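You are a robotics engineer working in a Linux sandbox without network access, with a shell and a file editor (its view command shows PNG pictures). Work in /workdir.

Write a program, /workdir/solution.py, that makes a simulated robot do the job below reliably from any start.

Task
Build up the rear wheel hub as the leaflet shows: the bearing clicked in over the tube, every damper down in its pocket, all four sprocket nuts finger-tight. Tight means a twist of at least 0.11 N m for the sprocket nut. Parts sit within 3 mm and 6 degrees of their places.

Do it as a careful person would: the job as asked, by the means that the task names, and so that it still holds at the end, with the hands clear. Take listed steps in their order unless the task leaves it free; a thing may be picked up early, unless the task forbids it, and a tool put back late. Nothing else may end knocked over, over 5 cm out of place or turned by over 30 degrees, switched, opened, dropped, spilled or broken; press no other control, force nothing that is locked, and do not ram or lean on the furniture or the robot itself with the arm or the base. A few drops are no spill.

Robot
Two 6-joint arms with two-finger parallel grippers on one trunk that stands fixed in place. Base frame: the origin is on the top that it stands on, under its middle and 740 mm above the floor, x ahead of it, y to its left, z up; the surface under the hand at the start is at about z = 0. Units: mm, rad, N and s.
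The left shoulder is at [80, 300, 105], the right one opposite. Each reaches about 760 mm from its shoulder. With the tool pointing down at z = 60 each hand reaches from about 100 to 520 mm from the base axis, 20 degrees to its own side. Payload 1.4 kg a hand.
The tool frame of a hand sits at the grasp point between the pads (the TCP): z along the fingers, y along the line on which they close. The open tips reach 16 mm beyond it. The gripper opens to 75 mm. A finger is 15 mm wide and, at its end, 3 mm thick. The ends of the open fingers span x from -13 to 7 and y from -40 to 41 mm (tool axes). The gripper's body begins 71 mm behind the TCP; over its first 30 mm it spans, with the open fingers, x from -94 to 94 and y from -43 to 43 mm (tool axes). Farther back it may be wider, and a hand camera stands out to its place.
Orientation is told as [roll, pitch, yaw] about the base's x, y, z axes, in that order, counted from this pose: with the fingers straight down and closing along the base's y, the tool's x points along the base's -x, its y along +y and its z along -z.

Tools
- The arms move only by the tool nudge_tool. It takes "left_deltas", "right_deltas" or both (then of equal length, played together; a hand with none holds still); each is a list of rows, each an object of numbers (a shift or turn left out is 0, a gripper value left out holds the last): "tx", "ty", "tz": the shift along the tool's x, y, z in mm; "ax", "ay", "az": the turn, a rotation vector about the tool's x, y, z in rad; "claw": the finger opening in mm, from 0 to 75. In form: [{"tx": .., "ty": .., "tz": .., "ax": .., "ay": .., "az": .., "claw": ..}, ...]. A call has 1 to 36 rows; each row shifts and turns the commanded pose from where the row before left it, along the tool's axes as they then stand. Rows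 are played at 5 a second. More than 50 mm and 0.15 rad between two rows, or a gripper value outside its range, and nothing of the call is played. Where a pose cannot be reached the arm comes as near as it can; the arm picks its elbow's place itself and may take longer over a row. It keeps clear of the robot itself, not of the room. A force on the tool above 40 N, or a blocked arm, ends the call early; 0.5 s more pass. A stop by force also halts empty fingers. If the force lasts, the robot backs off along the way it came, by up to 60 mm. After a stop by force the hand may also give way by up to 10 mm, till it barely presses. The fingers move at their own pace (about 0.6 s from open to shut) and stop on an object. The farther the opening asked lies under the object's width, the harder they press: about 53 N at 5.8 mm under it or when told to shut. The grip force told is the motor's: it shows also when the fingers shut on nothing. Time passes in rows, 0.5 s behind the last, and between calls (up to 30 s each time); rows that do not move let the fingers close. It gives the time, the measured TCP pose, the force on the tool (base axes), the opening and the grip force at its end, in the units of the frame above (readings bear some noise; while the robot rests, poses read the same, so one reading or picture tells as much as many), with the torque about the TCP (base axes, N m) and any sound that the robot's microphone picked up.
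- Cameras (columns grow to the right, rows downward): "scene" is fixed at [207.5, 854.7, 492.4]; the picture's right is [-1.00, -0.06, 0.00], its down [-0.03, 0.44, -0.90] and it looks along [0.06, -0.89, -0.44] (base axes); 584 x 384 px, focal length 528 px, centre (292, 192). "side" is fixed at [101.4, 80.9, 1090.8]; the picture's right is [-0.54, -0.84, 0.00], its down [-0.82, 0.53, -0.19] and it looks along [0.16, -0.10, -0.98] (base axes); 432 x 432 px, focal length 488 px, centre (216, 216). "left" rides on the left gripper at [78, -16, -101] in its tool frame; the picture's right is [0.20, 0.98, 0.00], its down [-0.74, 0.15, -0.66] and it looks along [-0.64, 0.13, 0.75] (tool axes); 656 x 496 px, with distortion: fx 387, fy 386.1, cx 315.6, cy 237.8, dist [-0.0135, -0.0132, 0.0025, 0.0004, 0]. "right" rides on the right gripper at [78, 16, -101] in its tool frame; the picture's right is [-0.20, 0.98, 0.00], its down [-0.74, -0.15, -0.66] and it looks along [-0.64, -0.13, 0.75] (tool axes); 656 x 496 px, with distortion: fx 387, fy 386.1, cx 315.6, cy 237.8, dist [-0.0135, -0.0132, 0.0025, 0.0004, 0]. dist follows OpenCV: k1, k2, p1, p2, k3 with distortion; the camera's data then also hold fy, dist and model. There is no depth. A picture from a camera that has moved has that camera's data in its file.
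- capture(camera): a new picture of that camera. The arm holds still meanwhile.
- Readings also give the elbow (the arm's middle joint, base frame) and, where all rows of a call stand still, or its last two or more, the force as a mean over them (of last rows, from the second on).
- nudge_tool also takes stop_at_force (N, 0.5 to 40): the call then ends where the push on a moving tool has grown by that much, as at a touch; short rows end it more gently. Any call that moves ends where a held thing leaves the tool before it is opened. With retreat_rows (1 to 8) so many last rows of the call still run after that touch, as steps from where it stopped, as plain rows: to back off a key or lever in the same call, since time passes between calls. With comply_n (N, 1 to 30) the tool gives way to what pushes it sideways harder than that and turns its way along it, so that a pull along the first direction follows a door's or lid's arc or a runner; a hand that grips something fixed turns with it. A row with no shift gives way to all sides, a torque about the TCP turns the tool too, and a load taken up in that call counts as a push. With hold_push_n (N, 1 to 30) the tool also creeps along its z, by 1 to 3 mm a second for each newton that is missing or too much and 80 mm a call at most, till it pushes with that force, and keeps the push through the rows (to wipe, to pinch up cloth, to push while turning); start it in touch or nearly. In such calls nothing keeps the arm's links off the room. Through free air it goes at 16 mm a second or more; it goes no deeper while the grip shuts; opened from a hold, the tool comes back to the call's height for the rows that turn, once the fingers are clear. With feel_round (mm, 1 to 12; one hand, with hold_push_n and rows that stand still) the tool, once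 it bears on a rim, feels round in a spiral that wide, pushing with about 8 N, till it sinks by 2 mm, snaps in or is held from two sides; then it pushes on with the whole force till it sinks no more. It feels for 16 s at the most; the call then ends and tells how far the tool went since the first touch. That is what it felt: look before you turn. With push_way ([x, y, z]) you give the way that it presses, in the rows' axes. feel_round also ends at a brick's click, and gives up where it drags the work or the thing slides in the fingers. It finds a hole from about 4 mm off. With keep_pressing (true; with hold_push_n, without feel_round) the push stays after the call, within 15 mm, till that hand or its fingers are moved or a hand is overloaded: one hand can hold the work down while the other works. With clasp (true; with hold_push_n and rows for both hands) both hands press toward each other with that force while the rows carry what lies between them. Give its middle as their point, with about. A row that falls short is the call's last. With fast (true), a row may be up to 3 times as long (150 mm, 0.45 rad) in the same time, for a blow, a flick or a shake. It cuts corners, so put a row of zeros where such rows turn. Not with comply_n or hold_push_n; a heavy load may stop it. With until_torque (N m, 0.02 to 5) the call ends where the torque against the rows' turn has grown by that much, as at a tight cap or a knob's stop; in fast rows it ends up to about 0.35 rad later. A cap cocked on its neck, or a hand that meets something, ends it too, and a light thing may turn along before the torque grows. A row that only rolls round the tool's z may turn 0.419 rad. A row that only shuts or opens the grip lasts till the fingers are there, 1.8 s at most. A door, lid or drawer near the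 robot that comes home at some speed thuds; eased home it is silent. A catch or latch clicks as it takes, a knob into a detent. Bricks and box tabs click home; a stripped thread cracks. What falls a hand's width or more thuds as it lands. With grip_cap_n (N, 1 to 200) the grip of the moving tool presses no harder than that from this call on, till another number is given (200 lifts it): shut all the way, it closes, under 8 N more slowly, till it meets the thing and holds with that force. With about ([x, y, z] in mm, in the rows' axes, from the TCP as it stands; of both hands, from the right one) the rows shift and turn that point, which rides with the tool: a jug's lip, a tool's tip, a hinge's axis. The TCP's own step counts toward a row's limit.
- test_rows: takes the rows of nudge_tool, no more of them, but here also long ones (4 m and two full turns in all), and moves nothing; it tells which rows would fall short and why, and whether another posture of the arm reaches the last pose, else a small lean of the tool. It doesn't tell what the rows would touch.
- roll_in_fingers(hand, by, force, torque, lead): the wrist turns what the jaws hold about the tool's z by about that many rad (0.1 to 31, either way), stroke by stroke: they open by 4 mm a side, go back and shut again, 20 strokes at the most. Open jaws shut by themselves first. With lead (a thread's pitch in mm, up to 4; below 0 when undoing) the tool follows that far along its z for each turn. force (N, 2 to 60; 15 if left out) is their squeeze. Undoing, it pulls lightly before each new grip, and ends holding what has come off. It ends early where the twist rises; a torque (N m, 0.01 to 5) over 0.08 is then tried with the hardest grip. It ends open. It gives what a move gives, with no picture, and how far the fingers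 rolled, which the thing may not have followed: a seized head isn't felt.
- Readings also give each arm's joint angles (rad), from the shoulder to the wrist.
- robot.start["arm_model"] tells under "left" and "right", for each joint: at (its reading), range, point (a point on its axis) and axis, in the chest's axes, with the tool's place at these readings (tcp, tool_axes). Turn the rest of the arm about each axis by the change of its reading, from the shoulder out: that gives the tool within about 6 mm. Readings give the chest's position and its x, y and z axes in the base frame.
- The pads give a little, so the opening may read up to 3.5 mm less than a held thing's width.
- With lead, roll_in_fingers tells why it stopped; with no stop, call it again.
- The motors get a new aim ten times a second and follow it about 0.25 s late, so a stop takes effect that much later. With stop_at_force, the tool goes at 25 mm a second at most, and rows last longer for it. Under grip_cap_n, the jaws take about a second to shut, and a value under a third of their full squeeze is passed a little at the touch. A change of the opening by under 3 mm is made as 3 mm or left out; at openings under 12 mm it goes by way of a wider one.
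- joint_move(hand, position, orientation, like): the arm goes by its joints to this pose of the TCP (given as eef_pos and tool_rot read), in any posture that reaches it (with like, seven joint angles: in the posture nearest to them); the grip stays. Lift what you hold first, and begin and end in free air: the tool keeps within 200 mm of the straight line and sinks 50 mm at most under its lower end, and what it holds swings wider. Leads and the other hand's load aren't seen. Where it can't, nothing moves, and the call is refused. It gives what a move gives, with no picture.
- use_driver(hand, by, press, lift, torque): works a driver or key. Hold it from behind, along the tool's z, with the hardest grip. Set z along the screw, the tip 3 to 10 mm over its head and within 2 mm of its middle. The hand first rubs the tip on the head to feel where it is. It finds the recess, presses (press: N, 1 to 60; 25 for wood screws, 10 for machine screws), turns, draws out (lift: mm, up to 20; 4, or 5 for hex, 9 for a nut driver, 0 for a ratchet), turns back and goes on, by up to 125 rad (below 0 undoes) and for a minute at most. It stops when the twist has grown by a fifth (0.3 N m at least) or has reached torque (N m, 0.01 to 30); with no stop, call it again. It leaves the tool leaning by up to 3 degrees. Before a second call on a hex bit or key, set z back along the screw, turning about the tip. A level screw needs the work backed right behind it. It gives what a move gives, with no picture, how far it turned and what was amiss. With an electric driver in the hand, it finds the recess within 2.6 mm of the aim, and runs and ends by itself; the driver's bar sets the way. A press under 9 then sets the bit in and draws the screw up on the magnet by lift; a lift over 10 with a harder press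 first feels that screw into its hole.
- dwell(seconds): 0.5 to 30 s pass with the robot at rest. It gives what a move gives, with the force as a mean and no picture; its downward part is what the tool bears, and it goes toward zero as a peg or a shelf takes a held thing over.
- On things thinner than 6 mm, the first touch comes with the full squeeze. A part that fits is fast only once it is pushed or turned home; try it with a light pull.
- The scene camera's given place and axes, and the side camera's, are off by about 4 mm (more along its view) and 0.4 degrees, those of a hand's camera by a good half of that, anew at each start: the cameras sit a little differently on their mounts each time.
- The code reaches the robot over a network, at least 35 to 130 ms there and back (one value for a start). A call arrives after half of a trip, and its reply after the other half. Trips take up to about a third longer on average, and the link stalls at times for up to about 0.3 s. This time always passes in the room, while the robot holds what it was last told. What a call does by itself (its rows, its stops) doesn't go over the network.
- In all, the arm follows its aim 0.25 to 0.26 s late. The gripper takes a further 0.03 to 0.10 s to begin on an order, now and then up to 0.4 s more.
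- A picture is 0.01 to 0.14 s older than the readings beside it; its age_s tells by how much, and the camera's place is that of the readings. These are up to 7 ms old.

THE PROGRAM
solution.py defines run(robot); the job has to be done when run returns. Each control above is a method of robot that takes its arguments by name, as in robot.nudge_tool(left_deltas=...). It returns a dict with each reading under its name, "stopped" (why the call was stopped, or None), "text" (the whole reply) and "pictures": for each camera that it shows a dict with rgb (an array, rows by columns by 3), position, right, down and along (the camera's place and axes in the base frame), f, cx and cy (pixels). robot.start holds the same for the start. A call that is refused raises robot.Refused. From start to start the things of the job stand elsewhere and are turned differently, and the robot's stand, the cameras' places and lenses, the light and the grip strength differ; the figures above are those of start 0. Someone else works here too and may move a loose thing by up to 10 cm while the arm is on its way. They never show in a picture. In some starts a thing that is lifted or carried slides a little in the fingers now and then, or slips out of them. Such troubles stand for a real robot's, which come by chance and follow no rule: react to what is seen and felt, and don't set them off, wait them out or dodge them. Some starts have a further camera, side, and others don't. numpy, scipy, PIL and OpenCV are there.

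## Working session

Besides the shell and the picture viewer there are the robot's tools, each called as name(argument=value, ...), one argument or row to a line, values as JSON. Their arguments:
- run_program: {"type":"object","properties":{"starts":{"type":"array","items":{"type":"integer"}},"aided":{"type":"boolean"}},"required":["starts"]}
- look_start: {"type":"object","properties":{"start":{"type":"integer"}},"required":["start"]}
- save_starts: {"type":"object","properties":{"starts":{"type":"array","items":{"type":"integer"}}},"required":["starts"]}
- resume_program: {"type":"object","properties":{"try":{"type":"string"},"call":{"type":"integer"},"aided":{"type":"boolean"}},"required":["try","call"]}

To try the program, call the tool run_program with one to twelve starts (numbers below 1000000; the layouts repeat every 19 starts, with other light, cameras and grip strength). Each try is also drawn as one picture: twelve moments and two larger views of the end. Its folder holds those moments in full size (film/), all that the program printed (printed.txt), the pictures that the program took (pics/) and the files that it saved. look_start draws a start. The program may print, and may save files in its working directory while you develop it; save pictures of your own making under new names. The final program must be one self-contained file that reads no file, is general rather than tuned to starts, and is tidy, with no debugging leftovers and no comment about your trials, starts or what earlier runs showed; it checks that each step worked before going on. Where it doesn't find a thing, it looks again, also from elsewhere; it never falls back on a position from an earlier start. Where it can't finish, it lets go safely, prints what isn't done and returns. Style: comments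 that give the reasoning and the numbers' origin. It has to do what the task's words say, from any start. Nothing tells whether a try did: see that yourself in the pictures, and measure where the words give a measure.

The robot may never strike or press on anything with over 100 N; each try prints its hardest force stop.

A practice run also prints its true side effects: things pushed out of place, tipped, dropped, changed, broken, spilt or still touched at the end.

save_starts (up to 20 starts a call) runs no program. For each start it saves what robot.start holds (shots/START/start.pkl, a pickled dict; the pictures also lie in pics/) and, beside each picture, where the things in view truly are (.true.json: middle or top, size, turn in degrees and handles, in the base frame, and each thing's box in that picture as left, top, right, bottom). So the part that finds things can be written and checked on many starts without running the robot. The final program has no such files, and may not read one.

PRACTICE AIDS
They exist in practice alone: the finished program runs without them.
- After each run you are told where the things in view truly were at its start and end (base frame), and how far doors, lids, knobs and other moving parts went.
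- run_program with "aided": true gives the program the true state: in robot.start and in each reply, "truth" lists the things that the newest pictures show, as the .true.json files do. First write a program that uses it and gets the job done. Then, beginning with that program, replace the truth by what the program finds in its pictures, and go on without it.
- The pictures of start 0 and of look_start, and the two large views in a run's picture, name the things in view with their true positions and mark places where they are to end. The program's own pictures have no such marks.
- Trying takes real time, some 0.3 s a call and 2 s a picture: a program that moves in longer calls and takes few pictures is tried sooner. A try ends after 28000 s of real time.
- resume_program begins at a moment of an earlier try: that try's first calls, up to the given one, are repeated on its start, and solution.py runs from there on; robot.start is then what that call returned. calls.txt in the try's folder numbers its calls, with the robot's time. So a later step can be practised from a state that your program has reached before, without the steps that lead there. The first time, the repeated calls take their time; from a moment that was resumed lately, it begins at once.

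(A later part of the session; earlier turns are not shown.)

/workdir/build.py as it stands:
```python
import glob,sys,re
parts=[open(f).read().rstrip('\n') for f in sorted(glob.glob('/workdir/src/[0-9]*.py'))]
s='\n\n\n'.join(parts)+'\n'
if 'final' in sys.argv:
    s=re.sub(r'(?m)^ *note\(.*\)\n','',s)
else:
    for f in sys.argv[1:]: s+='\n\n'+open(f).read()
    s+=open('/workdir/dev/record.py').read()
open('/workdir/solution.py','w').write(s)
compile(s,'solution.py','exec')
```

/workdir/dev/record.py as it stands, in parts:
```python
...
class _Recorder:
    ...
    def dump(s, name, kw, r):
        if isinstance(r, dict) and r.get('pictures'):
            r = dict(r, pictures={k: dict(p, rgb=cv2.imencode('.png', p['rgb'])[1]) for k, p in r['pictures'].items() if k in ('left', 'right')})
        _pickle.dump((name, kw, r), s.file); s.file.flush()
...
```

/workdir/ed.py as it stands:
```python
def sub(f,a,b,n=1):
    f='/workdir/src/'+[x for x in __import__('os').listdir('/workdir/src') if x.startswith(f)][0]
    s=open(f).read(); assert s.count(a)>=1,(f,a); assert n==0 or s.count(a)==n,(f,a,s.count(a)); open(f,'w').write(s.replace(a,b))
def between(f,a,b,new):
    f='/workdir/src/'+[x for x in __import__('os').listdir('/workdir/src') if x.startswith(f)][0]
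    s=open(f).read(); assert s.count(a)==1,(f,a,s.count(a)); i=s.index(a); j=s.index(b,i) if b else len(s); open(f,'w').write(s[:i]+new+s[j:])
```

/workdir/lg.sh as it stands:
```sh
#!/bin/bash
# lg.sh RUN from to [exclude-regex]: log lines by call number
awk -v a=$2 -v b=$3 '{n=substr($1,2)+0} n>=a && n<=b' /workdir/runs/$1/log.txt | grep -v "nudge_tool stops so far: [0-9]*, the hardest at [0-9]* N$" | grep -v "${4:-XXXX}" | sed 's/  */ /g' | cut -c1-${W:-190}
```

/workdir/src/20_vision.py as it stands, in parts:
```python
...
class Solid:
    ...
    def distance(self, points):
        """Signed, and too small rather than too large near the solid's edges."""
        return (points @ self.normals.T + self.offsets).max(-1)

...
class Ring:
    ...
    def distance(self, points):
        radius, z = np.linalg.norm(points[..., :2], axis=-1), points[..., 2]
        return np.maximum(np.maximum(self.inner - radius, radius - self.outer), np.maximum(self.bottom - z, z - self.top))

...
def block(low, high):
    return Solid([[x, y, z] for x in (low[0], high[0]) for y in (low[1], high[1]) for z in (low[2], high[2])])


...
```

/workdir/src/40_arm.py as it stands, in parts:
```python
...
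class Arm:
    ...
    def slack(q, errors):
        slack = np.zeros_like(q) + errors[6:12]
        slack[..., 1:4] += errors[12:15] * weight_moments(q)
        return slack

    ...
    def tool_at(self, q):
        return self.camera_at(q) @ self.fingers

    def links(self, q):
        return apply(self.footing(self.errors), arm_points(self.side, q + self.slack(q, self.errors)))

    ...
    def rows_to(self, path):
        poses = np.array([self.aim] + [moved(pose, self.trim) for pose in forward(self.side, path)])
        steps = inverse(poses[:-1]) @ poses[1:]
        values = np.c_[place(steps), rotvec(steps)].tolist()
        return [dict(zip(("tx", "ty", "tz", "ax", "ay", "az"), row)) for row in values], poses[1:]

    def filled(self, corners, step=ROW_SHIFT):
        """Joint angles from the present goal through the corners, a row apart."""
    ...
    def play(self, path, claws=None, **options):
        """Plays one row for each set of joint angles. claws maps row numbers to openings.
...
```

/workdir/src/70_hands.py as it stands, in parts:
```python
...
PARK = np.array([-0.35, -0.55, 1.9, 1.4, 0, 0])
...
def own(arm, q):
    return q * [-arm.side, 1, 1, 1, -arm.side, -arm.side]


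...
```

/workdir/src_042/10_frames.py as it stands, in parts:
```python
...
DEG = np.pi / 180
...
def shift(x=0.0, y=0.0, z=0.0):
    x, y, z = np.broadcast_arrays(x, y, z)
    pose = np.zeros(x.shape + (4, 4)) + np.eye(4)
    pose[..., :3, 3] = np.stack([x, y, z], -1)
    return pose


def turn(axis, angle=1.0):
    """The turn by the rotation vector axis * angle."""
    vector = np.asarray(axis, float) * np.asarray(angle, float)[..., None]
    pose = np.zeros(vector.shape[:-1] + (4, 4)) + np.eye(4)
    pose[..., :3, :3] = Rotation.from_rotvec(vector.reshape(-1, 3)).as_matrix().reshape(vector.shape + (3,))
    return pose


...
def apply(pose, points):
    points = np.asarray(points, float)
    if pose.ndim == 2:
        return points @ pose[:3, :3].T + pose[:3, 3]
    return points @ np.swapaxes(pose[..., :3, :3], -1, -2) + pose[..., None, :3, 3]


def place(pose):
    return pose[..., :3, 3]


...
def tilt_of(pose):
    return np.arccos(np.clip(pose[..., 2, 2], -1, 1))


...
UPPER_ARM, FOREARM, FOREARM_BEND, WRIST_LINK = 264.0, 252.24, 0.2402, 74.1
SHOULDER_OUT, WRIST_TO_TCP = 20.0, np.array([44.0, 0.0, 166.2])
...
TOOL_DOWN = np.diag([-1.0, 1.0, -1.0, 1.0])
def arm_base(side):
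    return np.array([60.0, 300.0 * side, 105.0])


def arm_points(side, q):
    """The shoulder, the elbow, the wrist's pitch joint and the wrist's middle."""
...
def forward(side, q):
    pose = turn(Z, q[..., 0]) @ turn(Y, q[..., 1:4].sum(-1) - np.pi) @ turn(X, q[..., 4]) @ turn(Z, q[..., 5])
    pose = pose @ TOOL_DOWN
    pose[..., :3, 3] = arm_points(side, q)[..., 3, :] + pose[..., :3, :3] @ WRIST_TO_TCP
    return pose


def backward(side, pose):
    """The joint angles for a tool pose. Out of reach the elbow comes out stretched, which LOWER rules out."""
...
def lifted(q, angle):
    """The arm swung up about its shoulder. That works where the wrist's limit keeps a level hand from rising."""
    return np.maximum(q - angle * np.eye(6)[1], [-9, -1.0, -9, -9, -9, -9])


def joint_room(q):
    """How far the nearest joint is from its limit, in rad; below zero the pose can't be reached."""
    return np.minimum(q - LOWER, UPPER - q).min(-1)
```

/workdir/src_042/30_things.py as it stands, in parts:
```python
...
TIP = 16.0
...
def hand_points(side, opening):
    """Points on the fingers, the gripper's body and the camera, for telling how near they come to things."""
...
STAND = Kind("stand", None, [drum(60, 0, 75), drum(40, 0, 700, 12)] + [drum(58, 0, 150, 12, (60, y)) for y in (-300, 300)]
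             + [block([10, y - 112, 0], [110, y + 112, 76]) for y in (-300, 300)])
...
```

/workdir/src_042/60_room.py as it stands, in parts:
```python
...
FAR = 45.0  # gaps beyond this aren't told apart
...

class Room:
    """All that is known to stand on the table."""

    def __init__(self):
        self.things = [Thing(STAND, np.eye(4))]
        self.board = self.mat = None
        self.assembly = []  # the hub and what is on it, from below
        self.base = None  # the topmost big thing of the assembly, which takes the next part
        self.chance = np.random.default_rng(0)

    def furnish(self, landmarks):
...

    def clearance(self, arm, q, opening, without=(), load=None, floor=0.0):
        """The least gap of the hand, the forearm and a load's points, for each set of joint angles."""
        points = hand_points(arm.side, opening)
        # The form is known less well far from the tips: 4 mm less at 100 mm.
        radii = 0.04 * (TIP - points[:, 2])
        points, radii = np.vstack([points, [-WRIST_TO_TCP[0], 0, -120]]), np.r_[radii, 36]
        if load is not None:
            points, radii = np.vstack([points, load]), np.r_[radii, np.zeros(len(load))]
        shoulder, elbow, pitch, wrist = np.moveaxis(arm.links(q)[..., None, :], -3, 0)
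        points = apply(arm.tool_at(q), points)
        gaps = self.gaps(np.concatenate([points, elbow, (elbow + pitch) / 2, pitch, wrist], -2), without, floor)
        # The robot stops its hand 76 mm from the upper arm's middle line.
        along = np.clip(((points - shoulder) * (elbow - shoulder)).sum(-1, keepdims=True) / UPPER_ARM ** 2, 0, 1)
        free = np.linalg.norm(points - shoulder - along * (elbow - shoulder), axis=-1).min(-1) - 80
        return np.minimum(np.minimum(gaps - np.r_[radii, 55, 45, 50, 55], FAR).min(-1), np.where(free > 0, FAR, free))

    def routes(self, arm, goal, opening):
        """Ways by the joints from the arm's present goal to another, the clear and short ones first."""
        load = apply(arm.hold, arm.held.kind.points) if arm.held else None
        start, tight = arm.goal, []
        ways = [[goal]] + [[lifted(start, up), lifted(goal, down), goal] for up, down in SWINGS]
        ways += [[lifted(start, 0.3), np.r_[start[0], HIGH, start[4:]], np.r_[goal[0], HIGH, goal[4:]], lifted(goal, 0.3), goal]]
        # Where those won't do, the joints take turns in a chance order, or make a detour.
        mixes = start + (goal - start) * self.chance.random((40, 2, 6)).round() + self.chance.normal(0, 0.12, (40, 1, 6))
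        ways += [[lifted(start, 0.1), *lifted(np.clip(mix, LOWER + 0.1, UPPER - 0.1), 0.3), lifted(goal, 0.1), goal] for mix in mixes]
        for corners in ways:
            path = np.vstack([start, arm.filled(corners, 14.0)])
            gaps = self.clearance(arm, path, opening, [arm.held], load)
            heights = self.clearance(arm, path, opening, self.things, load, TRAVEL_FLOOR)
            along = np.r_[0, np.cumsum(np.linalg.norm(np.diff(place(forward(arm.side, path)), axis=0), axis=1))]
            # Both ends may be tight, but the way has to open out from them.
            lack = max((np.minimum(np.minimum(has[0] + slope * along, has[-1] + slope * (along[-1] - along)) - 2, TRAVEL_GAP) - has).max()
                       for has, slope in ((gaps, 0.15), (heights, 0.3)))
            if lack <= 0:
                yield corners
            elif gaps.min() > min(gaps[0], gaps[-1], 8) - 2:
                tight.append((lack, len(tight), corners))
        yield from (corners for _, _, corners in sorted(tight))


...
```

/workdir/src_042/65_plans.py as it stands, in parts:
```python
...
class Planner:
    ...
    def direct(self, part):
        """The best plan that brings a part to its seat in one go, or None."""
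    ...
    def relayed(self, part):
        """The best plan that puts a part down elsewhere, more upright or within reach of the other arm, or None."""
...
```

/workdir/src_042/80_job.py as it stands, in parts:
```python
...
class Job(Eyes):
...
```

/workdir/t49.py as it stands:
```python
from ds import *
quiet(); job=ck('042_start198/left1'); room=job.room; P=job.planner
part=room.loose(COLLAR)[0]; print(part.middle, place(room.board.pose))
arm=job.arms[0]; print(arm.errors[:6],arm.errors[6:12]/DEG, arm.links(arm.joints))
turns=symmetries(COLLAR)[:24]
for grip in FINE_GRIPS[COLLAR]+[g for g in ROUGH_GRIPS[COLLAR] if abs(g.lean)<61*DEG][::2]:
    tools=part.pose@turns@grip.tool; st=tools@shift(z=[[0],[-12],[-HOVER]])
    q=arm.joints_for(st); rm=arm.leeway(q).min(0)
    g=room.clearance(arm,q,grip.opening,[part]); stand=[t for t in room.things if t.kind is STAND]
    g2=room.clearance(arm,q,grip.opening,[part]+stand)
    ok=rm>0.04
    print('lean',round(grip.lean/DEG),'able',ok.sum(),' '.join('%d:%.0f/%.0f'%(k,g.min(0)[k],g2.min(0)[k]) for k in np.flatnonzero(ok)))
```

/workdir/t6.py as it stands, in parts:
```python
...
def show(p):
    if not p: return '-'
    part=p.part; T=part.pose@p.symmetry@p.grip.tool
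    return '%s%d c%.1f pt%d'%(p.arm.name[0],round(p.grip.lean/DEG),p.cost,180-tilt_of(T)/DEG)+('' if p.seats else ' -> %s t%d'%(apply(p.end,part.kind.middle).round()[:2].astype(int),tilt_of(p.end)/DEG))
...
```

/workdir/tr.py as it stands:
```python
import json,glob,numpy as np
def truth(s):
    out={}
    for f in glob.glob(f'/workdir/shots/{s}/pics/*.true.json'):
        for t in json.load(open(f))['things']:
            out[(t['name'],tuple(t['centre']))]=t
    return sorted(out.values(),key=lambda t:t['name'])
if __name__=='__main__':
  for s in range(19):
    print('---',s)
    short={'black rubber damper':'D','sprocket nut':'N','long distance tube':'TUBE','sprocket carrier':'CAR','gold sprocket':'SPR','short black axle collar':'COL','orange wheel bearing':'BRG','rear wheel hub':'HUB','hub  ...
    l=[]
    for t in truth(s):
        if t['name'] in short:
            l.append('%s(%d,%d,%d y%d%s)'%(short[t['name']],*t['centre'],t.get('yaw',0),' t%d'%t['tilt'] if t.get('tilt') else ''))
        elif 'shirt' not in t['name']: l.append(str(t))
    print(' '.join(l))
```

View /workdir/runs/042_start198/film.png

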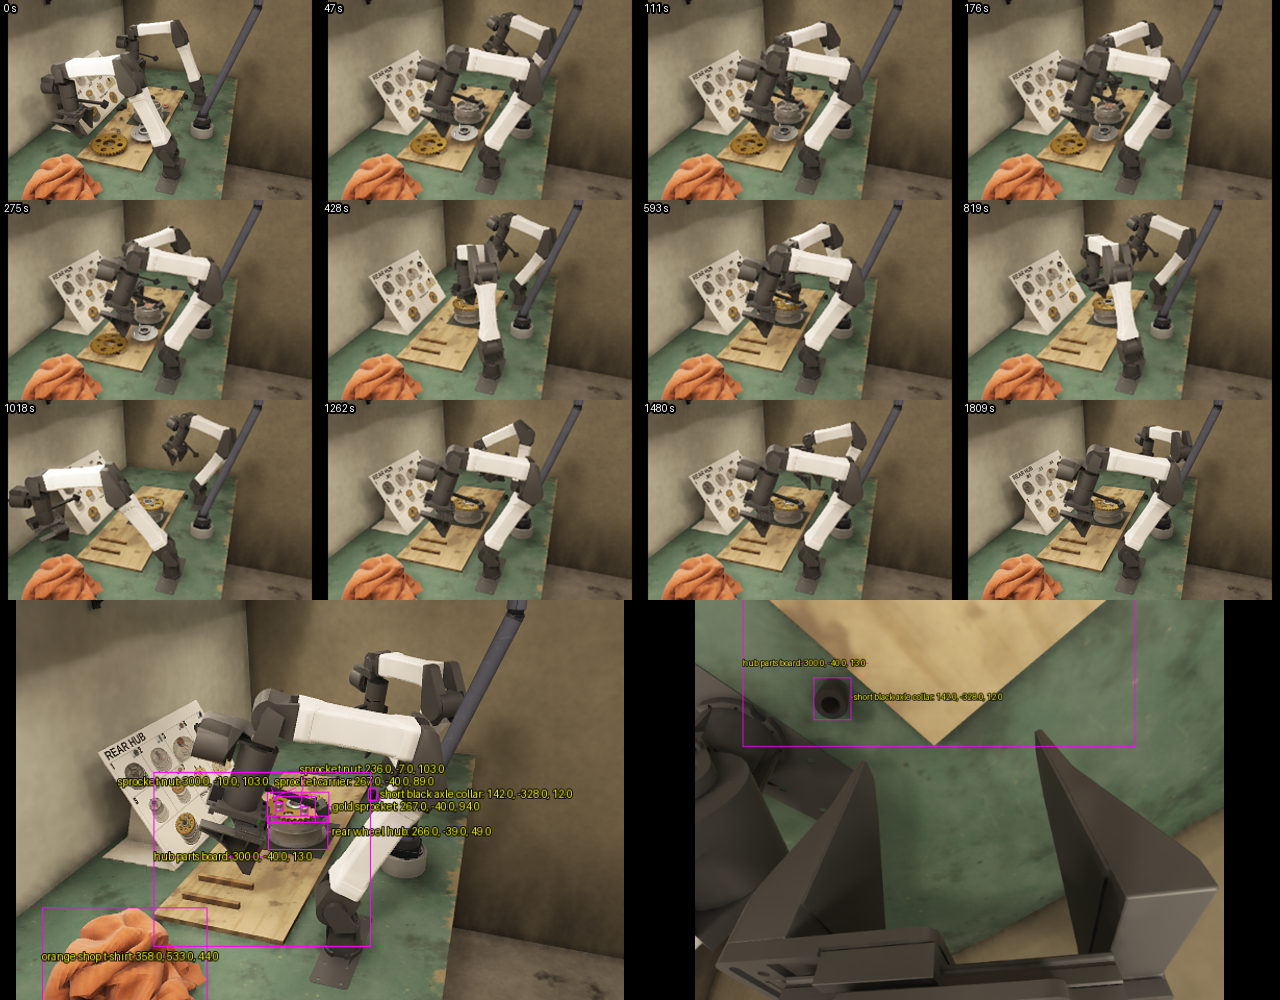

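```bash
cd /workdir && cat v/t30_204.txt; W=230 ./lg.sh 042_start197 33 60 "at \[\|base " | grep -v "sightings\|stand'" | head -24; echo; W=260 ./lg.sh 042_start190 460 475 "at \[\|base " | head -14; echo;  W=230 ./lg.sh 042_start203 66 125 "at \[\|test_rows" | head -60
```

```text
042_start204 L14 12s 11 of 11 odd [] missed []
[35 246s] board 0.72 22 [ 0.68 -0.23 0. ]
[35 246s] see tube (109, 0.8, True, array([0. , 0.08, 0.24, 0.17, 0.38, 0.63]), 'z', 9.570619268237058)
[38 251s] TROUBLE the right hand bears on something
[39 265s] PLAN tube [ 177. -159. 9.] 90 right lean 60 cost 10.12 False [ 370. -140. 35.]
[42 272s] board 0.51 15 [-8.02 0.26 -0. ]
[42 272s] see tube (79, 0.68, True, array([-0. , -0.78, -0.44, -3.57, 0.97, 1.12]), 'z', 10.524844931027522)
[47 278s] took tube 17.2 [ 0.12 -0.15 0. 0.24 0.63 0.09]
[49 282s] held tube 0.64 84 0.7 [-0.39 -1.3 -0.67 -0.99 -0.35 -0.1 ] 17.2
[49 284s] onward False inf [ 430. -140. 35.] 9
[55 302s] PLAN tube [ 430. -140. 34.] 0 right lean -8 cost 1.97 True [ 0. 0. 78.]
[58 308s] see tube (86, 0.71, True, array([-0.07, 0.23, -0. , 0.52, -2.39, -0.92]), 'z', 11.078613187647148)

[460 1972s] nut depth 9.88 guess 10.02 0.69 0.76 15.1 0.02
[462 1998s] stroke 186 0 True 15.2 0.01
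[463 2000s] nut depth 10.55 guess 10.52 0.71 0.75 15.2 0.01
[465 2030s] stroke 186 0 True 12.3 0.02
[466 2033s] nut depth 11.15 guess 11.2 0.72 0.77 12.3 0.02
[467 2040s] > nudge_tool right hand out of reach, approached as far as the arm can: row 1 (row 1: joint 4 at its end (1 is at the shoulder); short by 0.0 mm and 0.052 rad)
[468 2041s] TROUBLE the right hand can't get there
[472 2049s] nut depth 10.59 guess 11.15 0.62 0.63 26.3 -0.03
[475 2053s] nut depth 10.68 guess 10.59 0.63 0.69 26.3 0.01

[66 342s] press 1.7 2.85 [1.7, -3.4, 10.7] False
[67 346s] press 8.0 8.15 [-0.8, -5.1, 20.3] False
[68 348s] base hub 0.72 139 [ 0.02 0.72 0.08 -0.91 0.19 -0.94]
[68 349s] felt 0.82 left 0
[70 354s] checkpoint left12
[70 354s] PLAN bearing [120. -31. 6.] 0 left lean 0 cost 2.53 True [ 0. 0. 72.]
[73 359s] other (-186, 0.11) None
[73 359s] see bearing (-186, 0.11, True, array([-0. , 0.01, 0. , -3.56, 0.04, -0.03]), 'z', 0.015719135123476714)
[73 359s] TROUBLE the bearing isn't where it was
[79 379s] seek ['bearing'] right [154. -72. 232.] [('bearing', array([ 73., -116., 6.]), 0)]
[79 379s] PLAN bearing [ 73. -116. 6.] 0 right lean -8 cost 3.24 True [ 0. 0. 72.]
[82 387s] see bearing (238, 0.82, True, array([ 0.45, -0.29, -0. , 4.92, 3.69, -0.02]), 'z', 0.15102682797429545)
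[87 394s] took bearing 35.4 [-0.22 0. 0.35 0.28 -0.25 -0.68]
[89 401s] held bearing 0.77 261 0.76 [-0.09 -0.29 0.01 0.6 -0.24 -1.02] 35.4
[89 401s] onward True 2.92 [ 0. 0. 72.] 0
[92 410s] held bearing 0.76 278 0.78 [ 0.35 0.23 -0.05 0.28 -0.05 -0.33] 35.4
[92 410s] base hub 0.82 140 [ 0.06 -0.02 0.13 -2.16 0.53 0.59]
[94 415s] held bearing 0.78 261 0.82 [-0.29 -1.77 0.04 -0.02 0.07 -0.1 ] 35.4
[94 415s] base hub 0.73 129 [ 0.06 -0.05 0.08 -0.61 0.6 0.83]
[94 415s] trim [-1.68 0.81 0.94]
[96 423s] held bearing 0.73 261 0.82 [-0.08 -0.05 0.01 0.04 0.02 -0.06] 35.4
[96 423s] base hub 0.76 134 [-0.21 0.05 -0.15 0.69 -1.01 -1.02]
[96 423s] by ray -0.09
[96 423s] stands [ 0.55 -0.19 0.3 -1.94 0.39 -0.09] lag 6.0 [2.7, 4.5, 13.1]
[98 438s] held bearing 0.73 238 0.79 [-0.03 0.23 0. -0.25 0.05 -0.03] 35.2
[98 438s] base hub 0.62 116 [-0.16 0.05 0.35 -0.27 0.99 -0.53]
[98 438s] by ray -2.83
[98 438s] stands [ 0.59 -0.07 -4.47 -0.46 -1.52 -0.7 ] lag 3.69 [-1.3, -3.2, 4.8]
[100 449s] held bearing 0.72 277 0.85 [-0.25 1.4 0.02 0.21 0.01 0.27] 35.2
[100 449s] base hub 0.56 96 [-0.17 0.02 -0.07 1.01 1.56 -1.21]
[100 449s] by ray 1.78
[100 449s] stands [-0.71 0.52 -0.02 -1.13 -2.8 0. ] lag 8.04 [3.0, 3.7, 14.8]
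[102 459s] held bearing 0.75 254 0.8 [-0.11 -1.2 0.03 -0.37 -0. -0.02] 35.2
[102 459s] base hub 0.58 104 [-0.13 -0.06 0.39 1.33 1.75 -0.33]
[102 459s] by ray -2.31
[102 459s] stands [ 0.12 0.58 -0.36 -0.41 -1.05 -0.7 ] lag 4.47 [3.3, 2.9, 9.7]
[104 474s] held bearing 0.7 263 0.82 [-0.08 1.01 -0. 0.08 0.03 0.21] 35.2
[104 474s] base hub 0.56 101 [-0.05 0.03 0.55 1.08 2.06 -0.23]
[104 474s] by ray -1.3
[104 474s] stands [-0.29 0.64 -2.38 -0.49 -1.7 -0.7 ] lag 4.19 [2.7, 4.8, 10.7]
[106 483s] held bearing 0.69 276 0.83 [-0.04 0.27 0. -0.06 -0.04 0.24] 35.2
[106 483s] base hub 0.57 100 [-0.19 -0.03 0.25 1.68 2.69 -0.77]
[106 483s] by ray -0.6
[106 483s] stands [-0.67 0.9 -0.08 -0.72 -1.76 -0.6 ] lag 6.04 [3.6, 3.7, 11.2]
[108 498s] held bearing 0.66 255 0.77 [-0.13 -0.13 0.02 -0.22 0. 0.21] 35.2
[108 498s] base hub 0.21 40 [ 0.28 -0.02 0.27 -2.77 0.59 -1.46]
[108 498s] base hub 0.43 77 [-0.08 1.75 12.94 0.92 3.46 -0.49]
[108 498s] TROUBLE the hub isn't where it was
[115 516s] seek ['hub'] left [195. -65. 226.] [('hub', array([311., 58., 50.]), 0)]
[115 517s] onward False inf [150. -20. 6.] 0
[123 536s] PLAN bearing [150. -20. 6.] 0 left lean -8 cost 2.58 True [ 0. 0. 72.]
```

```bash
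cd /workdir && grep -ah "test_rows" runs/042_start*/log.txt runs/039_start*/log.txt | sed 's/^[^>]*> test_rows//' | cut -c1-260 | awk '{k=$0; gsub(/[0-9.]+/,"N",k); c[k]++; e[k]=$0} END{for(k in c) print c[k], e[k]}' | sort -rn | head -20
```

```text
7  right hand would fall short: row 27, 28 (row 27: the arm would meet the robot's body; short by 9.0 mm and 0.07 rad; no clear posture reaches the last pose from here; it does with the tool turned by [-0.157, 0.192, -0.105] rad about the base axes)
1     return "every row is in reach" in self.robot.test_rows(**{self.name + "_deltas": rows})["text"]
```

```bash
cd /workdir && cat > dev/e8.py <<'EOF'
def _build(self):
    arm = self.arms[0]; rng = np.random.default_rng(1); out = []
    for a in self.arms: a.play(a.filled([own(a, PARK)]), {0: 34})
    while len(out) < 420:
        bearing, z, lean, yaw = rng.uniform(-80, 110) * DEG, rng.uniform(8, 50), rng.uniform(-25, 62) * DEG, rng.uniform(0, 2 * np.pi)
        d = np.arange(210, 50, -7.0)
        tools = shift(60 + d * np.cos(bearing), -300 + d * np.sin(bearing), z) @ turn(Z, yaw) @ TOOL_DOWN @ turn(Y, lean)
        q = backward(-1, tools)
        ok = np.cumprod(joint_room(q) > 0.03).astype(bool)
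        if ok.sum() < 15: continue
        q = q[ok]
        way = arm.filled([lifted(q[0], 0.2), q[0]], 120.0)
        way = way[::-1][::max(1, int(np.ceil(len(way) / (36 - len(q)))))][::-1]
        path = np.vstack([way, q[1:]])
        try: text = self.arms[0].robot.robot.test_rows(right_deltas=arm.rows_to(path)[0])["text"]
        except arm.robot.Refused as e: text = 'REFUSED ' + str(e)
        out.append((path, len(way), text))
    _pickle.dump(out, open('probe.pkl', 'wb'))
Job.build = _build
EOF
python3 build.py dev/e8.py
```

```text
(no output)
```

run_program(
  starts=[198],
  aided=true,
)

```text
start 198: the program ran to its end; ended at 23 s after 422 calls; force stops 0; side effects: none; picture: runs/043_start198/film.png
truly, at the start (base frame, mm): long distance tube middle [137.0, -184.0, 22.0], turned 159.0 degrees; black rubber damper middle [316.0, -225.0, 22.0], turned 2.0 degrees; black rubber damper middle [428.0, -89.0, 22.0], turned -22.0 degrees; black rubber damper middle [415.0, -374.0, 22.0], turned 29.0 degrees; black rubber damper middle [234.0, -415.0, 21.0], turned 3.0 degrees; sprocket carrier middle [230.0, 120.0, 33.0], turned -90.0 degrees; gold sprocket middle [342.0, 232.0, 29.0], turned -90.0 degrees; short black axle collar middle [142.0, -328.0, 12.0], turned 116.0 degrees; orange wheel bearing middle [221.0, -172.0, 18.0], turned 138.0 degrees; sprocket nut middle [353.0, 119.0, 19.0], turned -137.0 degrees; sprocket nut middle [386.0, 16.0, 19.0], turned 94.0 degrees; sprocket nut middle [133.0, -64.0, 7.0], turned 45.0 degrees; sprocket nut middle [287.0, -386.0, 19.0], turned 4.0 degrees; orange shop t-shirt middle [358.0, 533.0, 44.0], its own corners (two of the hem, then the upper outer ends) [[350.0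, 627.0, 3.0], [376.0, 523.0, 2.0], [229.0, 614.0, 12.0], [417.0, 602.0, 1.0]], the middle of its top edge [326.0, 423.0, 5.0], 12% lying open; rear wheel hub middle [265.0, -40.0, 49.0], turned -90.0 degrees; hub parts board middle [300.0, -40.0, 13.0], turned -90.0 degrees
truly, at the end (base frame, mm): long distance tube middle [137.0, -184.0, 22.0], turned 159.0 degrees; black rubber damper middle [316.0, -225.0, 22.0], turned 2.0 degrees; black rubber damper middle [428.0, -89.0, 22.0], turned -22.0 degrees; black rubber damper middle [415.0, -374.0, 22.0], turned 29.0 degrees; black rubber damper middle [234.0, -415.0, 21.0], turned 3.0 degrees; sprocket carrier middle [230.0, 120.0, 33.0], turned -90.0 degrees; gold sprocket middle [342.0, 232.0, 29.0], turned -90.0 degrees; short black axle collar middle [142.0, -328.0, 12.0], turned 116.0 degrees; orange wheel bearing middle [221.0, -172.0, 18.0], turned 138.0 degrees; sprocket nut middle [353.0, 119.0, 19.0], turned -137.0 degrees; sprocket nut middle [386.0, 16.0, 19.0], turned 94.0 degrees; sprocket nut middle [133.0, -64.0, 7.0], turned 45.0 degrees; sprocket nut middle [287.0, -386.0, 19.0], turned 4.0 degrees; orange shop t-shirt middle [358.0, 533.0, 44.0], its own corners (two of the hem, then the upper outer ends) [[350.0, 627.0, 3.0], [376.0, 523.0, 2.0], [229.0, 614.0, 12.0], [417.0, 602.0, 1.0]], the middle of its top edge [326.0, 423.0, 5.0], 12% lying open; rear wheel hub middle [265.0, -40.0, 49.0], turned -90.0 degrees; hub parts board middle [300.0, -40.0, 13.0], turned -90.0 degrees
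```

```bash
cd /workdir && cat > t50.py <<'EOF'
from ds import *
D=pickle.load(open('runs/043_start198/probe.pkl','rb'))
from collections import Counter
C=Counter()
for path,nw,text in D:
    k=re.sub(r'[0-9.]+(, [0-9]+)*','N',text.split('\n')[0]); k=re.sub(r'; short by.*','',k); C[k]+=1
for k,c in C.most_common(): print(c,k[:200])
for path,nw,text in D[:6]: print(len(path),nw,text[:300])
EOF
python3 t50.py
```

```text
418 right hand would fall short: row N (row N: the arm would meet the robot's body
2 every row is in reach
26 4 right hand would fall short: row 20, 21, 22, 23, 24, 25, 26 (row 20: the arm would meet the robot's body; short by 5.0 mm and 0.0 rad; no clear posture reaches the last pose from here)
30 8 right hand would fall short: row 23, 24, 25, 26, 27, 28, 29, 30 (row 23: the arm would meet the robot's body; short by 5.0 mm and 0.0 rad; no clear posture reaches the last pose from here)
31 9 right hand would fall short: row 8, 9, 10, 11, 12, 13, 14, 15, 16, 17, 18, 19, 20, 21, 22, 23, 24, 25, 26, 27, 28, 29, 30, 31 (row 8: the arm would meet the robot's body; short by 41.0 mm and 0.192 rad; no clear posture reaches the last pose from here)
33 11 right hand would fall short: row 27, 28, 29, 30, 31, 32, 33 (row 27: the arm would meet the robot's body; short by 6.0 mm and 0.0 rad; no clear posture reaches the last pose from here)
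30 8 right hand would fall short: row 26, 27, 28, 29, 30 (row 26: the arm would meet the robot's body; short by 4.0 mm and 0.0 rad; no clear posture reaches the last pose from here)
31 9 right hand would fall short: row 21, 22, 23, 24, 25, 26, 27, 28, 29, 30, 31 (row 21: the arm would meet the robot's body; short by 6.0 mm and 0.0 rad; no clear posture reaches the last pose from here)
```

```bash
cd /workdir && cat > t51.py <<'EOF'
from ds import *
D=pickle.load(open('runs/043_start198/probe.pkl','rb'))
B=[];OK=[]
for path,nw,text in D:
    m=re.search(r'\(row (\d+): .*?short by ([0-9.]+) mm and ([0-9.]+)',text)
    if not m: OK+=list(path[nw-1:]); continue
    r,s=int(m[1])-1,float(m[2])
    if r<nw: continue
    OK+=list(path[nw-1:r]); f=np.clip(s/7,0,1); B.append(path[r]*(1-f)+path[r-1]*f)
B=np.array(B);OK=np.array(OK); pickle.dump((B,OK),open('v/bound.pkl','wb')); print(len(B),len(OK))
P=hand_points(-1,34); T=forward(-1,B); pts=apply(T,P); L=arm_points(-1,B); sh,el=L[:,0][:,None],L[:,1][:,None]
al=np.clip(((pts-sh)*(el-sh)).sum(-1,keepdims=True)/UPPER_ARM**2,0,1); d=np.linalg.norm(pts-sh-al*(el-sh),axis=-1)
foot=STAND.bulk[4]; df=foot.distance(pts); dax=np.where(pts[...,2]<150,np.linalg.norm(pts[...,:2]-[60,-300],axis=-1),999)
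print('upper',np.percentile(d.min(1),[0,5,25,50,75,95,100])); print('foot',np.percentile(df.min(1),[0,5,25,50,75,95,100])); print('axis',np.percentile(dax.min(1),[0,5,25,50,75,95,100]))
for i in np.argsort(d.min(1))[::9]:
    k=d[i].argmin(); j=df[i].argmin(); t=place(T[i])
    print('d %.0f al %.2f pt %s | foot %.0f pt %s | tcp r %.0f b %.0f z %.0f tilt %.0f roll %.0f'%(d[i,k],al[i,k,0],P[k].round(),df[i,j],P[j].round(),np.hypot(t[0]-60,t[1]+300),np.arctan2(t[1]+300,t[0]-60)/DEG,t[2],180-tilt_of(T[i])/DEG,B[i,5]/DEG))
EOF
python3 t51.py
```

```text
385 5046
upper [ 24.49  32.39  42.5   48.08  64.4   88.39 100.36]
foot [-24.22 -17.39 -11.73  -6.33   6.95  28.45  58.89]
axis [ 36.24  46.73  58.01  67.07  84.11 104.04 148.  ]
d 24 al 0.28 pt [ 106.   -3. -110.] | foot -13 pt [ 7. 20. 12.] | tcp r 63 b 33 z 17 tilt 45 roll -5
d 28 al 0.29 pt [ 106.   -3. -110.] | foot -5 pt [ 7. 20. 16.] | tcp r 81 b 36 z 24 tilt 36 roll -5
d 32 al 0.27 pt [ 106.   -3. -110.] | foot -7 pt [  7. -35. -36.] | tcp r 90 b -41 z 33 tilt 25 roll -9
d 34 al 0.07 pt [ 86.  -3. -86.] | foot -3 pt [  7. -17. -25.] | tcp r 112 b 69 z 49 tilt 4 roll -15
d 35 al 0.11 pt [ 106.   -3. -110.] | foot 36 pt [ 86.  -3. -86.] | tcp r 147 b 2 z 19 tilt 5 roll -3
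d 37 al 0.00 pt [   5.   43. -101.] | foot -8 pt [  7.  35. -36.] | tcp r 112 b -53 z 33 tilt 46 roll 36
d 37 al 0.18 pt [ 106.   -3. -110.] | foot 59 pt [ 86.  -3. -86.] | tcp r 147 b 8 z 45 tilt 3 roll -0
d 38 al 0.33 pt [  84.   35. -132.] | foot -7 pt [ 7. 20. 16.] | tcp r 102 b -48 z 40 tilt 55 roll 23
d 39 al 0.04 pt [ 106.   35. -110.] | foot 27 pt [ 86.  35. -86.] | tcp r 168 b -5 z 13 tilt 1 roll 9
d 40 al 0.09 pt [ 106.   35. -110.] | foot 23 pt [  7.  44. -60.] | tcp r 159 b 75 z 28 tilt 1 roll 23
d 41 al 0.00 pt [ -61.  -43. -101.] | foot -19 pt [-94. -43. -83.] | tcp r 146 b 5 z 13 tilt 22 roll -95
d 43 al 0.00 pt [  5.  43. -83.] | foot -3 pt [ 86.  -3. -86.] | tcp r 119 b -11 z 30 tilt 25 roll 70
d 44 al 0.07 pt [ 86.  -3. -86.] | foot -8 pt [  7. -35. -36.] | tcp r 98 b -41 z 21 tilt 15 roll -16
d 44 al 0.00 pt [  5.  43. -83.] | foot 3 pt [  7.  44. -60.] | tcp r 104 b -33 z 17 tilt 4 roll 54
d 45 al 0.20 pt [ 106.   35. -110.] | foot 7 pt [ 7. 17. 16.] | tcp r 139 b -70 z 25 tilt 14 roll 5
d 45 al 0.00 pt [  5. -43. -83.] | foot -9 pt [  7. -35. -36.] | tcp r 119 b 57 z 37 tilt 24 roll -76
d 46 al 0.08 pt [  62.   -3. -108.] | foot 20 pt [  7. -39. -47.] | tcp r 98 b 17 z 40 tilt 10 roll -26
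d 47 al 0.00 pt [ -12.   43. -101.] | foot -21 pt [ -94.   43. -101.] | tcp r 131 b -17 z 21 tilt 44 roll 49
d 47 al 0.00 pt [-12. -43. -83.] | foot 6 pt [-92. -44. -60.] | tcp r 112 b 14 z 36 tilt 26 roll -51
d 47 al 0.35 pt [ 106.   35. -110.] | foot -22 pt [ 7. 20. 16.] | tcp r 115 b -64 z 27 tilt 57 roll 19
d 48 al 0.00 pt [  5. -43. -83.] | foot -12 pt [-72. -44. -60.] | tcp r 102 b -12 z 14 tilt 21 roll -43
d 48 al 0.00 pt [-44.  43. -83.] | foot -1 pt [-67.  39. -47.] | tcp r 115 b 10 z 17 tilt 2 roll 87
d 48 al 0.00 pt [-72. -44. -60.] | foot 7 pt [-49. -35. -36.] | tcp r 138 b -32 z 47 tilt 3 roll -104
d 49 al 0.00 pt [ -78.   43. -101.] | foot 6 pt [-92.  44. -60.] | tcp r 144 b -12 z 12 tilt 7 roll 104
d 49 al 0.43 pt [ 106.   35. -110.] | foot -16 pt [ 7. 20. 16.] | tcp r 126 b -74 z 42 tilt 43 roll 15
d 50 al 0.00 pt [-72. -44. -60.] | foot -10 pt [-37. -30. -25.] | tcp r 144 b -60 z 49 tilt 11 roll -98
d 50 al 0.00 pt [-61. -43. -83.] | foot 17 pt [-92. -44. -60.] | tcp r 133 b 30 z 35 tilt 11 roll -88
d 51 al 0.00 pt [  7. -44. -60.] | foot 3 pt [  7. -20.  16.] | tcp r 84 b 32 z 17 tilt 16 roll -26
d 53 al 0.41 pt [ 106.   -3. -110.] | foot -7 pt [ 7. 20. 16.] | tcp r 95 b 49 z 47 tilt 44 roll -12
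d 57 al 0.29 pt [ 106.   -3. -110.] | foot -17 pt [  7. -20.  12.] | tcp r 119 b -64 z 35 tilt 24 roll -14
d 59 al 0.35 pt [ 106.   -3. -110.] | foot -12 pt [  7. -39. -47.] | tcp r 96 b -37 z 12 tilt 54 roll -11
d 61 al 0.00 pt [  5. -43. -83.] | foot -11 pt [  7. -30. -25.] | tcp r 138 b -74 z 39 tilt 24 roll -61
d 64 al 0.30 pt [  84.   35. -132.] | foot -17 pt [-44.  43. -83.] | tcp r 147 b 26 z 21 tilt 60 roll 31
d 67 al 0.00 pt [  5.  43. -83.] | foot -12 pt [-21.  35. -36.] | tcp r 133 b 63 z 22 tilt 14 roll 74
d 69 al 0.32 pt [ 106.   -3. -110.] | foot -13 pt [  7. -20.  16.] | tcp r 124 b 85 z 23 tilt 34 roll -16
d 72 al 0.00 pt [  5.  43. -83.] | foot -14 pt [  7.  30. -25.] | tcp r 132 b -72 z 30 tilt 15 roll 60
d 74 al 0.00 pt [  7. -44. -60.] | foot -7 pt [  7. -30. -25.] | tcp r 138 b 104 z 40 tilt 3 roll -56
d 76 al 0.00 pt [-33.  44. -60.] | foot -9 pt [-26.  30. -25.] | tcp r 143 b 59 z 49 tilt 18 roll 67
d 79 al 0.15 pt [ 86.  35. -86.] | foot -11 pt [ 7. 24. -6.] | tcp r 132 b 67 z 37 tilt 22 roll 37
d 82 al 0.00 pt [  7.  44. -60.] | foot -6 pt [  7.  30. -25.] | tcp r 136 b 71 z 34 tilt 16 roll 42
d 86 al 0.00 pt [  7. -44. -60.] | foot -9 pt [  7. -20.  16.] | tcp r 133 b -73 z 30 tilt 25 roll -36
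d 89 al 0.00 pt [-12.  43. -83.] | foot -10 pt [-53.  44. -60.] | tcp r 160 b 40 z 47 tilt 43 roll 51
d 94 al 0.00 pt [ -44.  -43. -101.] | foot -15 pt [-44. -43. -83.] | tcp r 196 b 78 z 10 tilt 47 roll -98
```

```bash
cd /workdir && cat > t52.py <<'EOF'
from ds import *
from scipy.optimize import least_squares
B,OK=pickle.load(open('v/bound.pkl','rb'))
P=hand_points(-1,34); cam=P[:,0]>35
def parts(Q):
    T=forward(-1,Q); pts=apply(T,P); L=arm_points(-1,Q); sh,el=L[:,0][:,None],L[:,1][:,None]
    al=np.clip(((pts-sh)*(el-sh)).sum(-1,keepdims=True)/UPPER_ARM**2,0,1); return pts,np.linalg.norm(pts-sh-al*(el-sh),axis=-1)
pts,d=parts(B)
def model(p,pts=pts,d=d):
    R,Rc,xm,yh,zt,Ra=p
    e=np.stack([pts[...,0]-xm,np.abs(pts[...,1]+300)-yh,pts[...,2]-zt],-1); box=np.linalg.norm(np.maximum(e,0),axis=-1)+np.minimum(e.max(-1),0)
    ax=np.maximum(np.linalg.norm(pts[...,:2]-[60,-300],axis=-1)-Ra,pts[...,2]-105)
    return np.stack([(d-np.where(cam,Rc,R)).min(1),box.min(1),ax.min(1)],1)
s=least_squares(lambda p:model(p).min(1),[46,36,100,102,66,50],loss='soft_l1',f_scale=2)
print(s.x); m=model(s.x); print(np.bincount(m.argmin(1)),np.percentile(m.min(1),[0,1,5,25,50,75,95,99,100]))
for k in range(3):
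    if (m.argmin(1)==k).any(): print(k,np.percentile(m.min(1)[m.argmin(1)==k],[0,5,25,50,75,95,100]))
T=forward(-1,B)
for i in np.argsort(-m.min(1))[:12]:
    t=place(T[i]); k=d[i].argmin(); print(m[i].round(),P[k].round(),'tcp r %.0f b %.0f z %.0f tilt %.0f'%(np.hypot(t[0]-60,t[1]+300),np.arctan2(t[1]+300,t[0]-60)/DEG,t[2],180-tilt_of(T[i])/DEG),(B[i]/DEG).round())
EOF
python3 t52.py; grep -a "^\[4[4-8] " runs/039_start121/log.txt | cut -c1-300 | head
```

```text
[ 47.61  36.9   94.64 102.63  66.48  49.71]
[196 170  19] [-17.61 -12.18  -9.46  -3.02   0.17   2.5    7.93  10.34  49.68]
0 [-12.4   -9.66  -2.91   0.24   2.3    7.94  12.73]
1 [-17.61  -9.14  -3.01  -0.31   2.72   7.82  49.68]
2 [-10.35  -8.32  -5.19   0.32   4.64   6.9    8.11]
[63. 50. 98.] [ 106.   35. -110.] tcp r 182 b 58 z 28 tilt 44 [ 89.  23. 123.  70. -26.  32.]
[53. 23. 73.] [  84.   35. -132.] tcp r 168 b 38 z 18 tilt 55 [ 86.  24. 137.  61. -39.  35.]
[13. 33. 18.] [ 106.   -3. -110.] tcp r 202 b 13 z 22 tilt 19 [ 13. -20. 145.  36.   1.   3.]
[10. 12. 22.] [  84.   35. -132.] tcp r 98 b 21 z 11 tilt 28 [ 59.  -1. 145.  60. -14.  28.]
[11. 10. 25.] [  5. -43. -83.] tcp r 119 b 58 z 13 tilt 3 [ 36. -25. 151.  56.   3. -56.]
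[10. 35. 23.] [  84.   35. -132.] tcp r 97 b -9 z 21 tilt 35 [ 34.   4. 143.  64. -17.  25.]
[13. 10. 22.] [   5.  -43. -101.] tcp r 137 b 62 z 13 tilt 45 [ -4.   1. 157.  51.  36. -47.]
[10. 17. 23.] [ 86.  35. -86.] tcp r 98 b 22 z 27 tilt 22 [ 55.  -8. 144.  64. -11.  29.]
[51. 10. 63.] [ -28.   43. -101.] tcp r 189 b 57 z 32 tilt 44 [105.  -5. 152.  46. -42.  70.]
[37. 10. 54.] [  7. -44. -60.] tcp r 140 b 94 z 39 tilt 13 [ 70. -12. 139.  63.   9. -44.]
[ 9. 62. 30.] [ 106.   -3. -110.] tcp r 137 b 11 z 11 tilt 17 [ 13.   4. 134.  59.  -1.   3.]
[16.  9. 20.] [ 106.   -3. -110.] tcp r 95 b 49 z 47 tilt 44 [ 24.  15. 130.  77.  11. -12.]
[47 289s]     > nudge_tool stopped in row 3 (right hand): the force on the tool passed its limit at 59 N (the readings are from after the stop) (hand on the robot's body); the commanded pose is now the measured one
[47 289s] TROUBLE stopped in row 3 (right hand): the force on the tool passed its limit at 59 N (the readings are from after the stop) (hand on the robot's body); the commanded pose is now the measured one
[48 294s] PLAN tube [ 177. -161.   10.] 89 right lean 42 cost 6.35 False [ 370. -140.   34.]
[48 295s] TROUBLE the right hand has no clear way
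```

```bash
cd /workdir && python3 - <<'EOF'
from ed import *
between('60','''    def clearance(self, arm, q, opening''','''    def routes(self, arm, goal, opening):''','''    def clearance(self, arm, q, opening, without=(), load=None, floor=0.0):
        """The least gap of the hand, the forearm and a load's points, for each set of joint angles."""
        points = hand_points(arm.side, opening)
        # The robot stops short of itself by the angles that it reads, but it is the true ones that would touch.
        inner = np.minimum(gap_to_self(arm.side, q, points), gap_to_self(arm.side, q + arm.slack(q, arm.errors), points))
        # The form is known less well far from the tips: 4 mm less at 100 mm.
        radii = 0.04 * (TIP - points[:, 2])
        points, radii = np.vstack([points, [-WRIST_TO_TCP[0], 0, -120]]), np.r_[radii, 36]
        if load is not None:
            points, radii = np.vstack([points, load]), np.r_[radii, np.zeros(len(load))]
        _, elbow, pitch, wrist = np.moveaxis(arm.links(q)[..., None, :], -3, 0)
        gaps = self.gaps(np.concatenate([apply(arm.tool_at(q), points), elbow, (elbow + pitch) / 2, pitch, wrist], -2), without, floor)
        return np.minimum(np.minimum(gaps - np.r_[radii, 55, 45, 50, 55], FAR).min(-1), inner)

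''')
sub('60','''

class Room:''','''FOOT = block([-40, -108, -105], [41, 108, -33])  # about the arm's base


def gap_to_self(side, q, points):
    """How far the hand's points stay off the arm's foot and its upper arm. The sizes are where test_rows balks, and 5 mm."""
    points, joints = apply(forward(side, q), points), arm_points(side, q)
    beside, upper = points - joints[..., :1, :], joints[..., 1:2, :] - joints[..., :1, :]
    along = np.clip((beside * upper).sum(-1, keepdims=True) / UPPER_ARM ** 2, 0, 1)
    return np.minimum(np.linalg.norm(beside - along * upper, axis=-1) - 52, FOOT.distance(points - arm_base(side))).min(-1)


class Room:''')
EOF
sed -n 1,20p src/60_room.py; python3 t49.py | cut -c1-250; cat >> t49.py <<'EOF'
from t6 import show
P.daring=0; P.failures=Counter()
print(show(P.direct(part)),show(P.relayed(part)))
EOF
python3 t49.py | tail -1
```

```text
# ---------------------------------------------------------------- keeping clear of things

FAR = 45.0  # gaps beyond this aren't told apart
TRAVEL_GAP = 18.0  # the arm cuts corners and sags by about a centimetre
TRAVEL_FLOOR = 42.0  # with that gap, above the tallest loose part, wherever someone may have put it
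FOOT = block([-40, -108, -105], [41, 108, -33])  # about the arm's base


def gap_to_self(side, q, points):
    """How far the hand's points stay off the arm's foot and its upper arm. The sizes are where test_rows balks, and 5 mm."""
    points, joints = apply(forward(side, q), points), arm_points(side, q)
    beside, upper = points - joints[..., :1, :], joints[..., 1:2, :] - joints[..., :1, :]
    along = np.clip((beside * upper).sum(-1, keepdims=True) / UPPER_ARM ** 2, 0, 1)
    return np.minimum(np.linalg.norm(beside - along * upper, axis=-1) - 52, FOOT.distance(points - arm_base(side))).min(-1)


class Room:
    """All that is known to stand on the table."""

    def __init__(self):
[ 146.95 -331.35   11.83] [301.03 -40.37   0.  ]
[ 0.   -0.02  0.   -4.31  1.89 -0.42] [ 1.02 -0.44  1.37 -3.29 -1.22  1.55] [[  74.53 -304.79  104.87]
 [ -59.69 -258.95  327.53]
 [ 153.54 -335.5   438.41]
 [ 184.55 -345.97  371.93]]
lean -24 able 11 0:-42/-42 1:-34/-30 2:-37/-37 3:-34/-34 4:-26/-26 18:-28/-28 19:-38/-38 20:-37/-37 21:-30/-30 22:-40/-38 23:-46/-46
lean -16 able 14 0:-51/-51 1:-37/-33 2:-29/-29 3:-33/-33 4:-26/-26 5:-24/-24 16:-26/-26 17:-25/-25 18:-28/-28 19:-33/-33 20:-29/-29 21:-24/-21 22:-39/-39 23:-46/-46
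lean -8 able 16 0:-51/-51 1:-38/-38 2:-22/-22 3:-29/-29 4:-26/-26 5:-25/-25 6:-29/-29 15:-33/-33 16:-26/-26 17:-24/-24 18:-26/-26 19:-27/-27 20:-19/-19 21:-24/-17 22:-44/-35 23:-48/-45
lean 0 able 18 0:-47/-47 1:-36/-36 2:-19/-19 3:-22/-22 4:-24/-24 5:-25/-25 6:-31/-31 7:-40/-40 14:-45/-45 15:-34/-34 16:-25/-25 17:-20/-20 18:-21/-21 19:-18/-18 20:-8/-8 21:-23/-16 22:-39/-39 23:-47/-47
lean 8 able 18 0:-47/-47 1:-41/-41 2:-23/-19 3:-13/-13 4:-21/-21 5:-22/-22 6:-28/-28 7:-40/-40 14:-46/-46 15:-31/-31 16:-20/-20 17:-16/-16 18:-15/-15 19:-8/-8 20:-5/3 21:-23/-17 22:-38/-38 23:-46/-46
lean 16 able 18 0:-41/-41 1:-40/-40 2:-24/-24 3:-10/-7 4:-15/-15 5:-20/-20 6:-25/-25 7:-36/-36 14:-42/-42 15:-27/-27 16:-25/-18 17:-16/-13 18:-8/-8 19:0/1 20:-1/3 21:-15/-15 22:-33/-33 23:-36/-36
lean 24 able 18 0:-30/-30 1:-35/-35 2:-24/-24 3:-11/-11 4:-8/-8 5:-17/-17 6:-22/-22 7:-34/-34 14:-39/-39 15:-34/-29 16:-30/-23 17:-22/-12 18:-7/-0 19:1/4 20:3/3 21:-12/-12 22:-24/-24 23:-26/-26
lean -60 able 0 
lean -48 able 0 
lean -36 able 1 23:-45/-43
lean -24 able 11 0:-42/-40 1:-35/-33 2:-38/-38 3:-33/-33 4:-25/-25 18:-28/-28 19:-37/-37 20:-39/-39 21:-32/-32 22:-44/-38 23:-49/-49
lean -12 able 15 0:-51/-51 1:-37/-37 2:-26/-26 3:-30/-30 4:-25/-25 5:-25/-25 6:-28/-28 16:-27/-27 17:-24/-24 18:-26/-26 19:-29/-29 20:-25/-25 21:-24/-18 22:-40/-40 23:-45/-45
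lean 0 able 18 0:-48/-48 1:-40/-35 2:-21/-21 3:-21/-21 4:-24/-24 5:-24/-24 6:-30/-30 7:-39/-39 14:-47/-47 15:-33/-33 16:-24/-24 17:-20/-20 18:-21/-21 19:-17/-17 20:-8/-8 21:-23/-16 22:-42/-39 23:-47/-47
lean 12 able 18 0:-47/-47 1:-42/-42 2:-25/-22 3:-10/-8 4:-17/-17 5:-19/-19 6:-25/-25 7:-37/-37 14:-42/-42 15:-28/-28 16:-24/-18 17:-19/-15 18:-11/-11 19:-2/-2 20:-3/2 21:-19/-16 22:-37/-37 23:-43/-43
lean 24 able 19 0:-30/-30 1:-36/-36 2:-25/-25 3:-12/-11 4:-6/-6 5:-16/-16 6:-21/-21 7:-37/-35 8:-49/-49 14:-38/-38 15:-37/-35 16:-31/-27 17:-22/-14 18:-10/1 19:1/1 20:1/1 21:-13/-13 22:-25/-25 23:-26/-26
lean 36 able 21 0:-15/-15 1:-23/-23 2:-24/-24 3:-17/-17 4:-8/-8 5:-7/-7 6:-18/-18 7:-38/-31 8:-44/-44 9:-56/-50 13:-51/-48 14:-38/-35 15:-38/-35 16:-34/-26 17:-25/-13 18:-10/1 19:-0/-0 20:-1/-1 21:-6/-6 22:-11/-11 23:-12/-12
lean 48 able 17 2:-17/-17 3:-19/-19 4:-16/-16 5:-14/-14 6:-17/-15 7:-39/-28 8:-44/-44 9:-56/-43 10:-58/-36 13:-51/-48 14:-41/-35 15:-40/-33 16:-40/-27 17:-25/-13 18:-10/-8 19:-9/-9 20:-9/-9
lean 60 able 13 4:-33/-33 5:-39/-39 6:-33/-33 7:-37/-33 8:-61/-44 9:-70/-42 10:-58/-41 13:-50/-36 14:-49/-36 15:-42/-35 16:-39/-32 17:-32/-32 18:-32/-32
r24 c5.9 pt23 r24 c5.5 pt23 -> [ 270 -200] t0
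```

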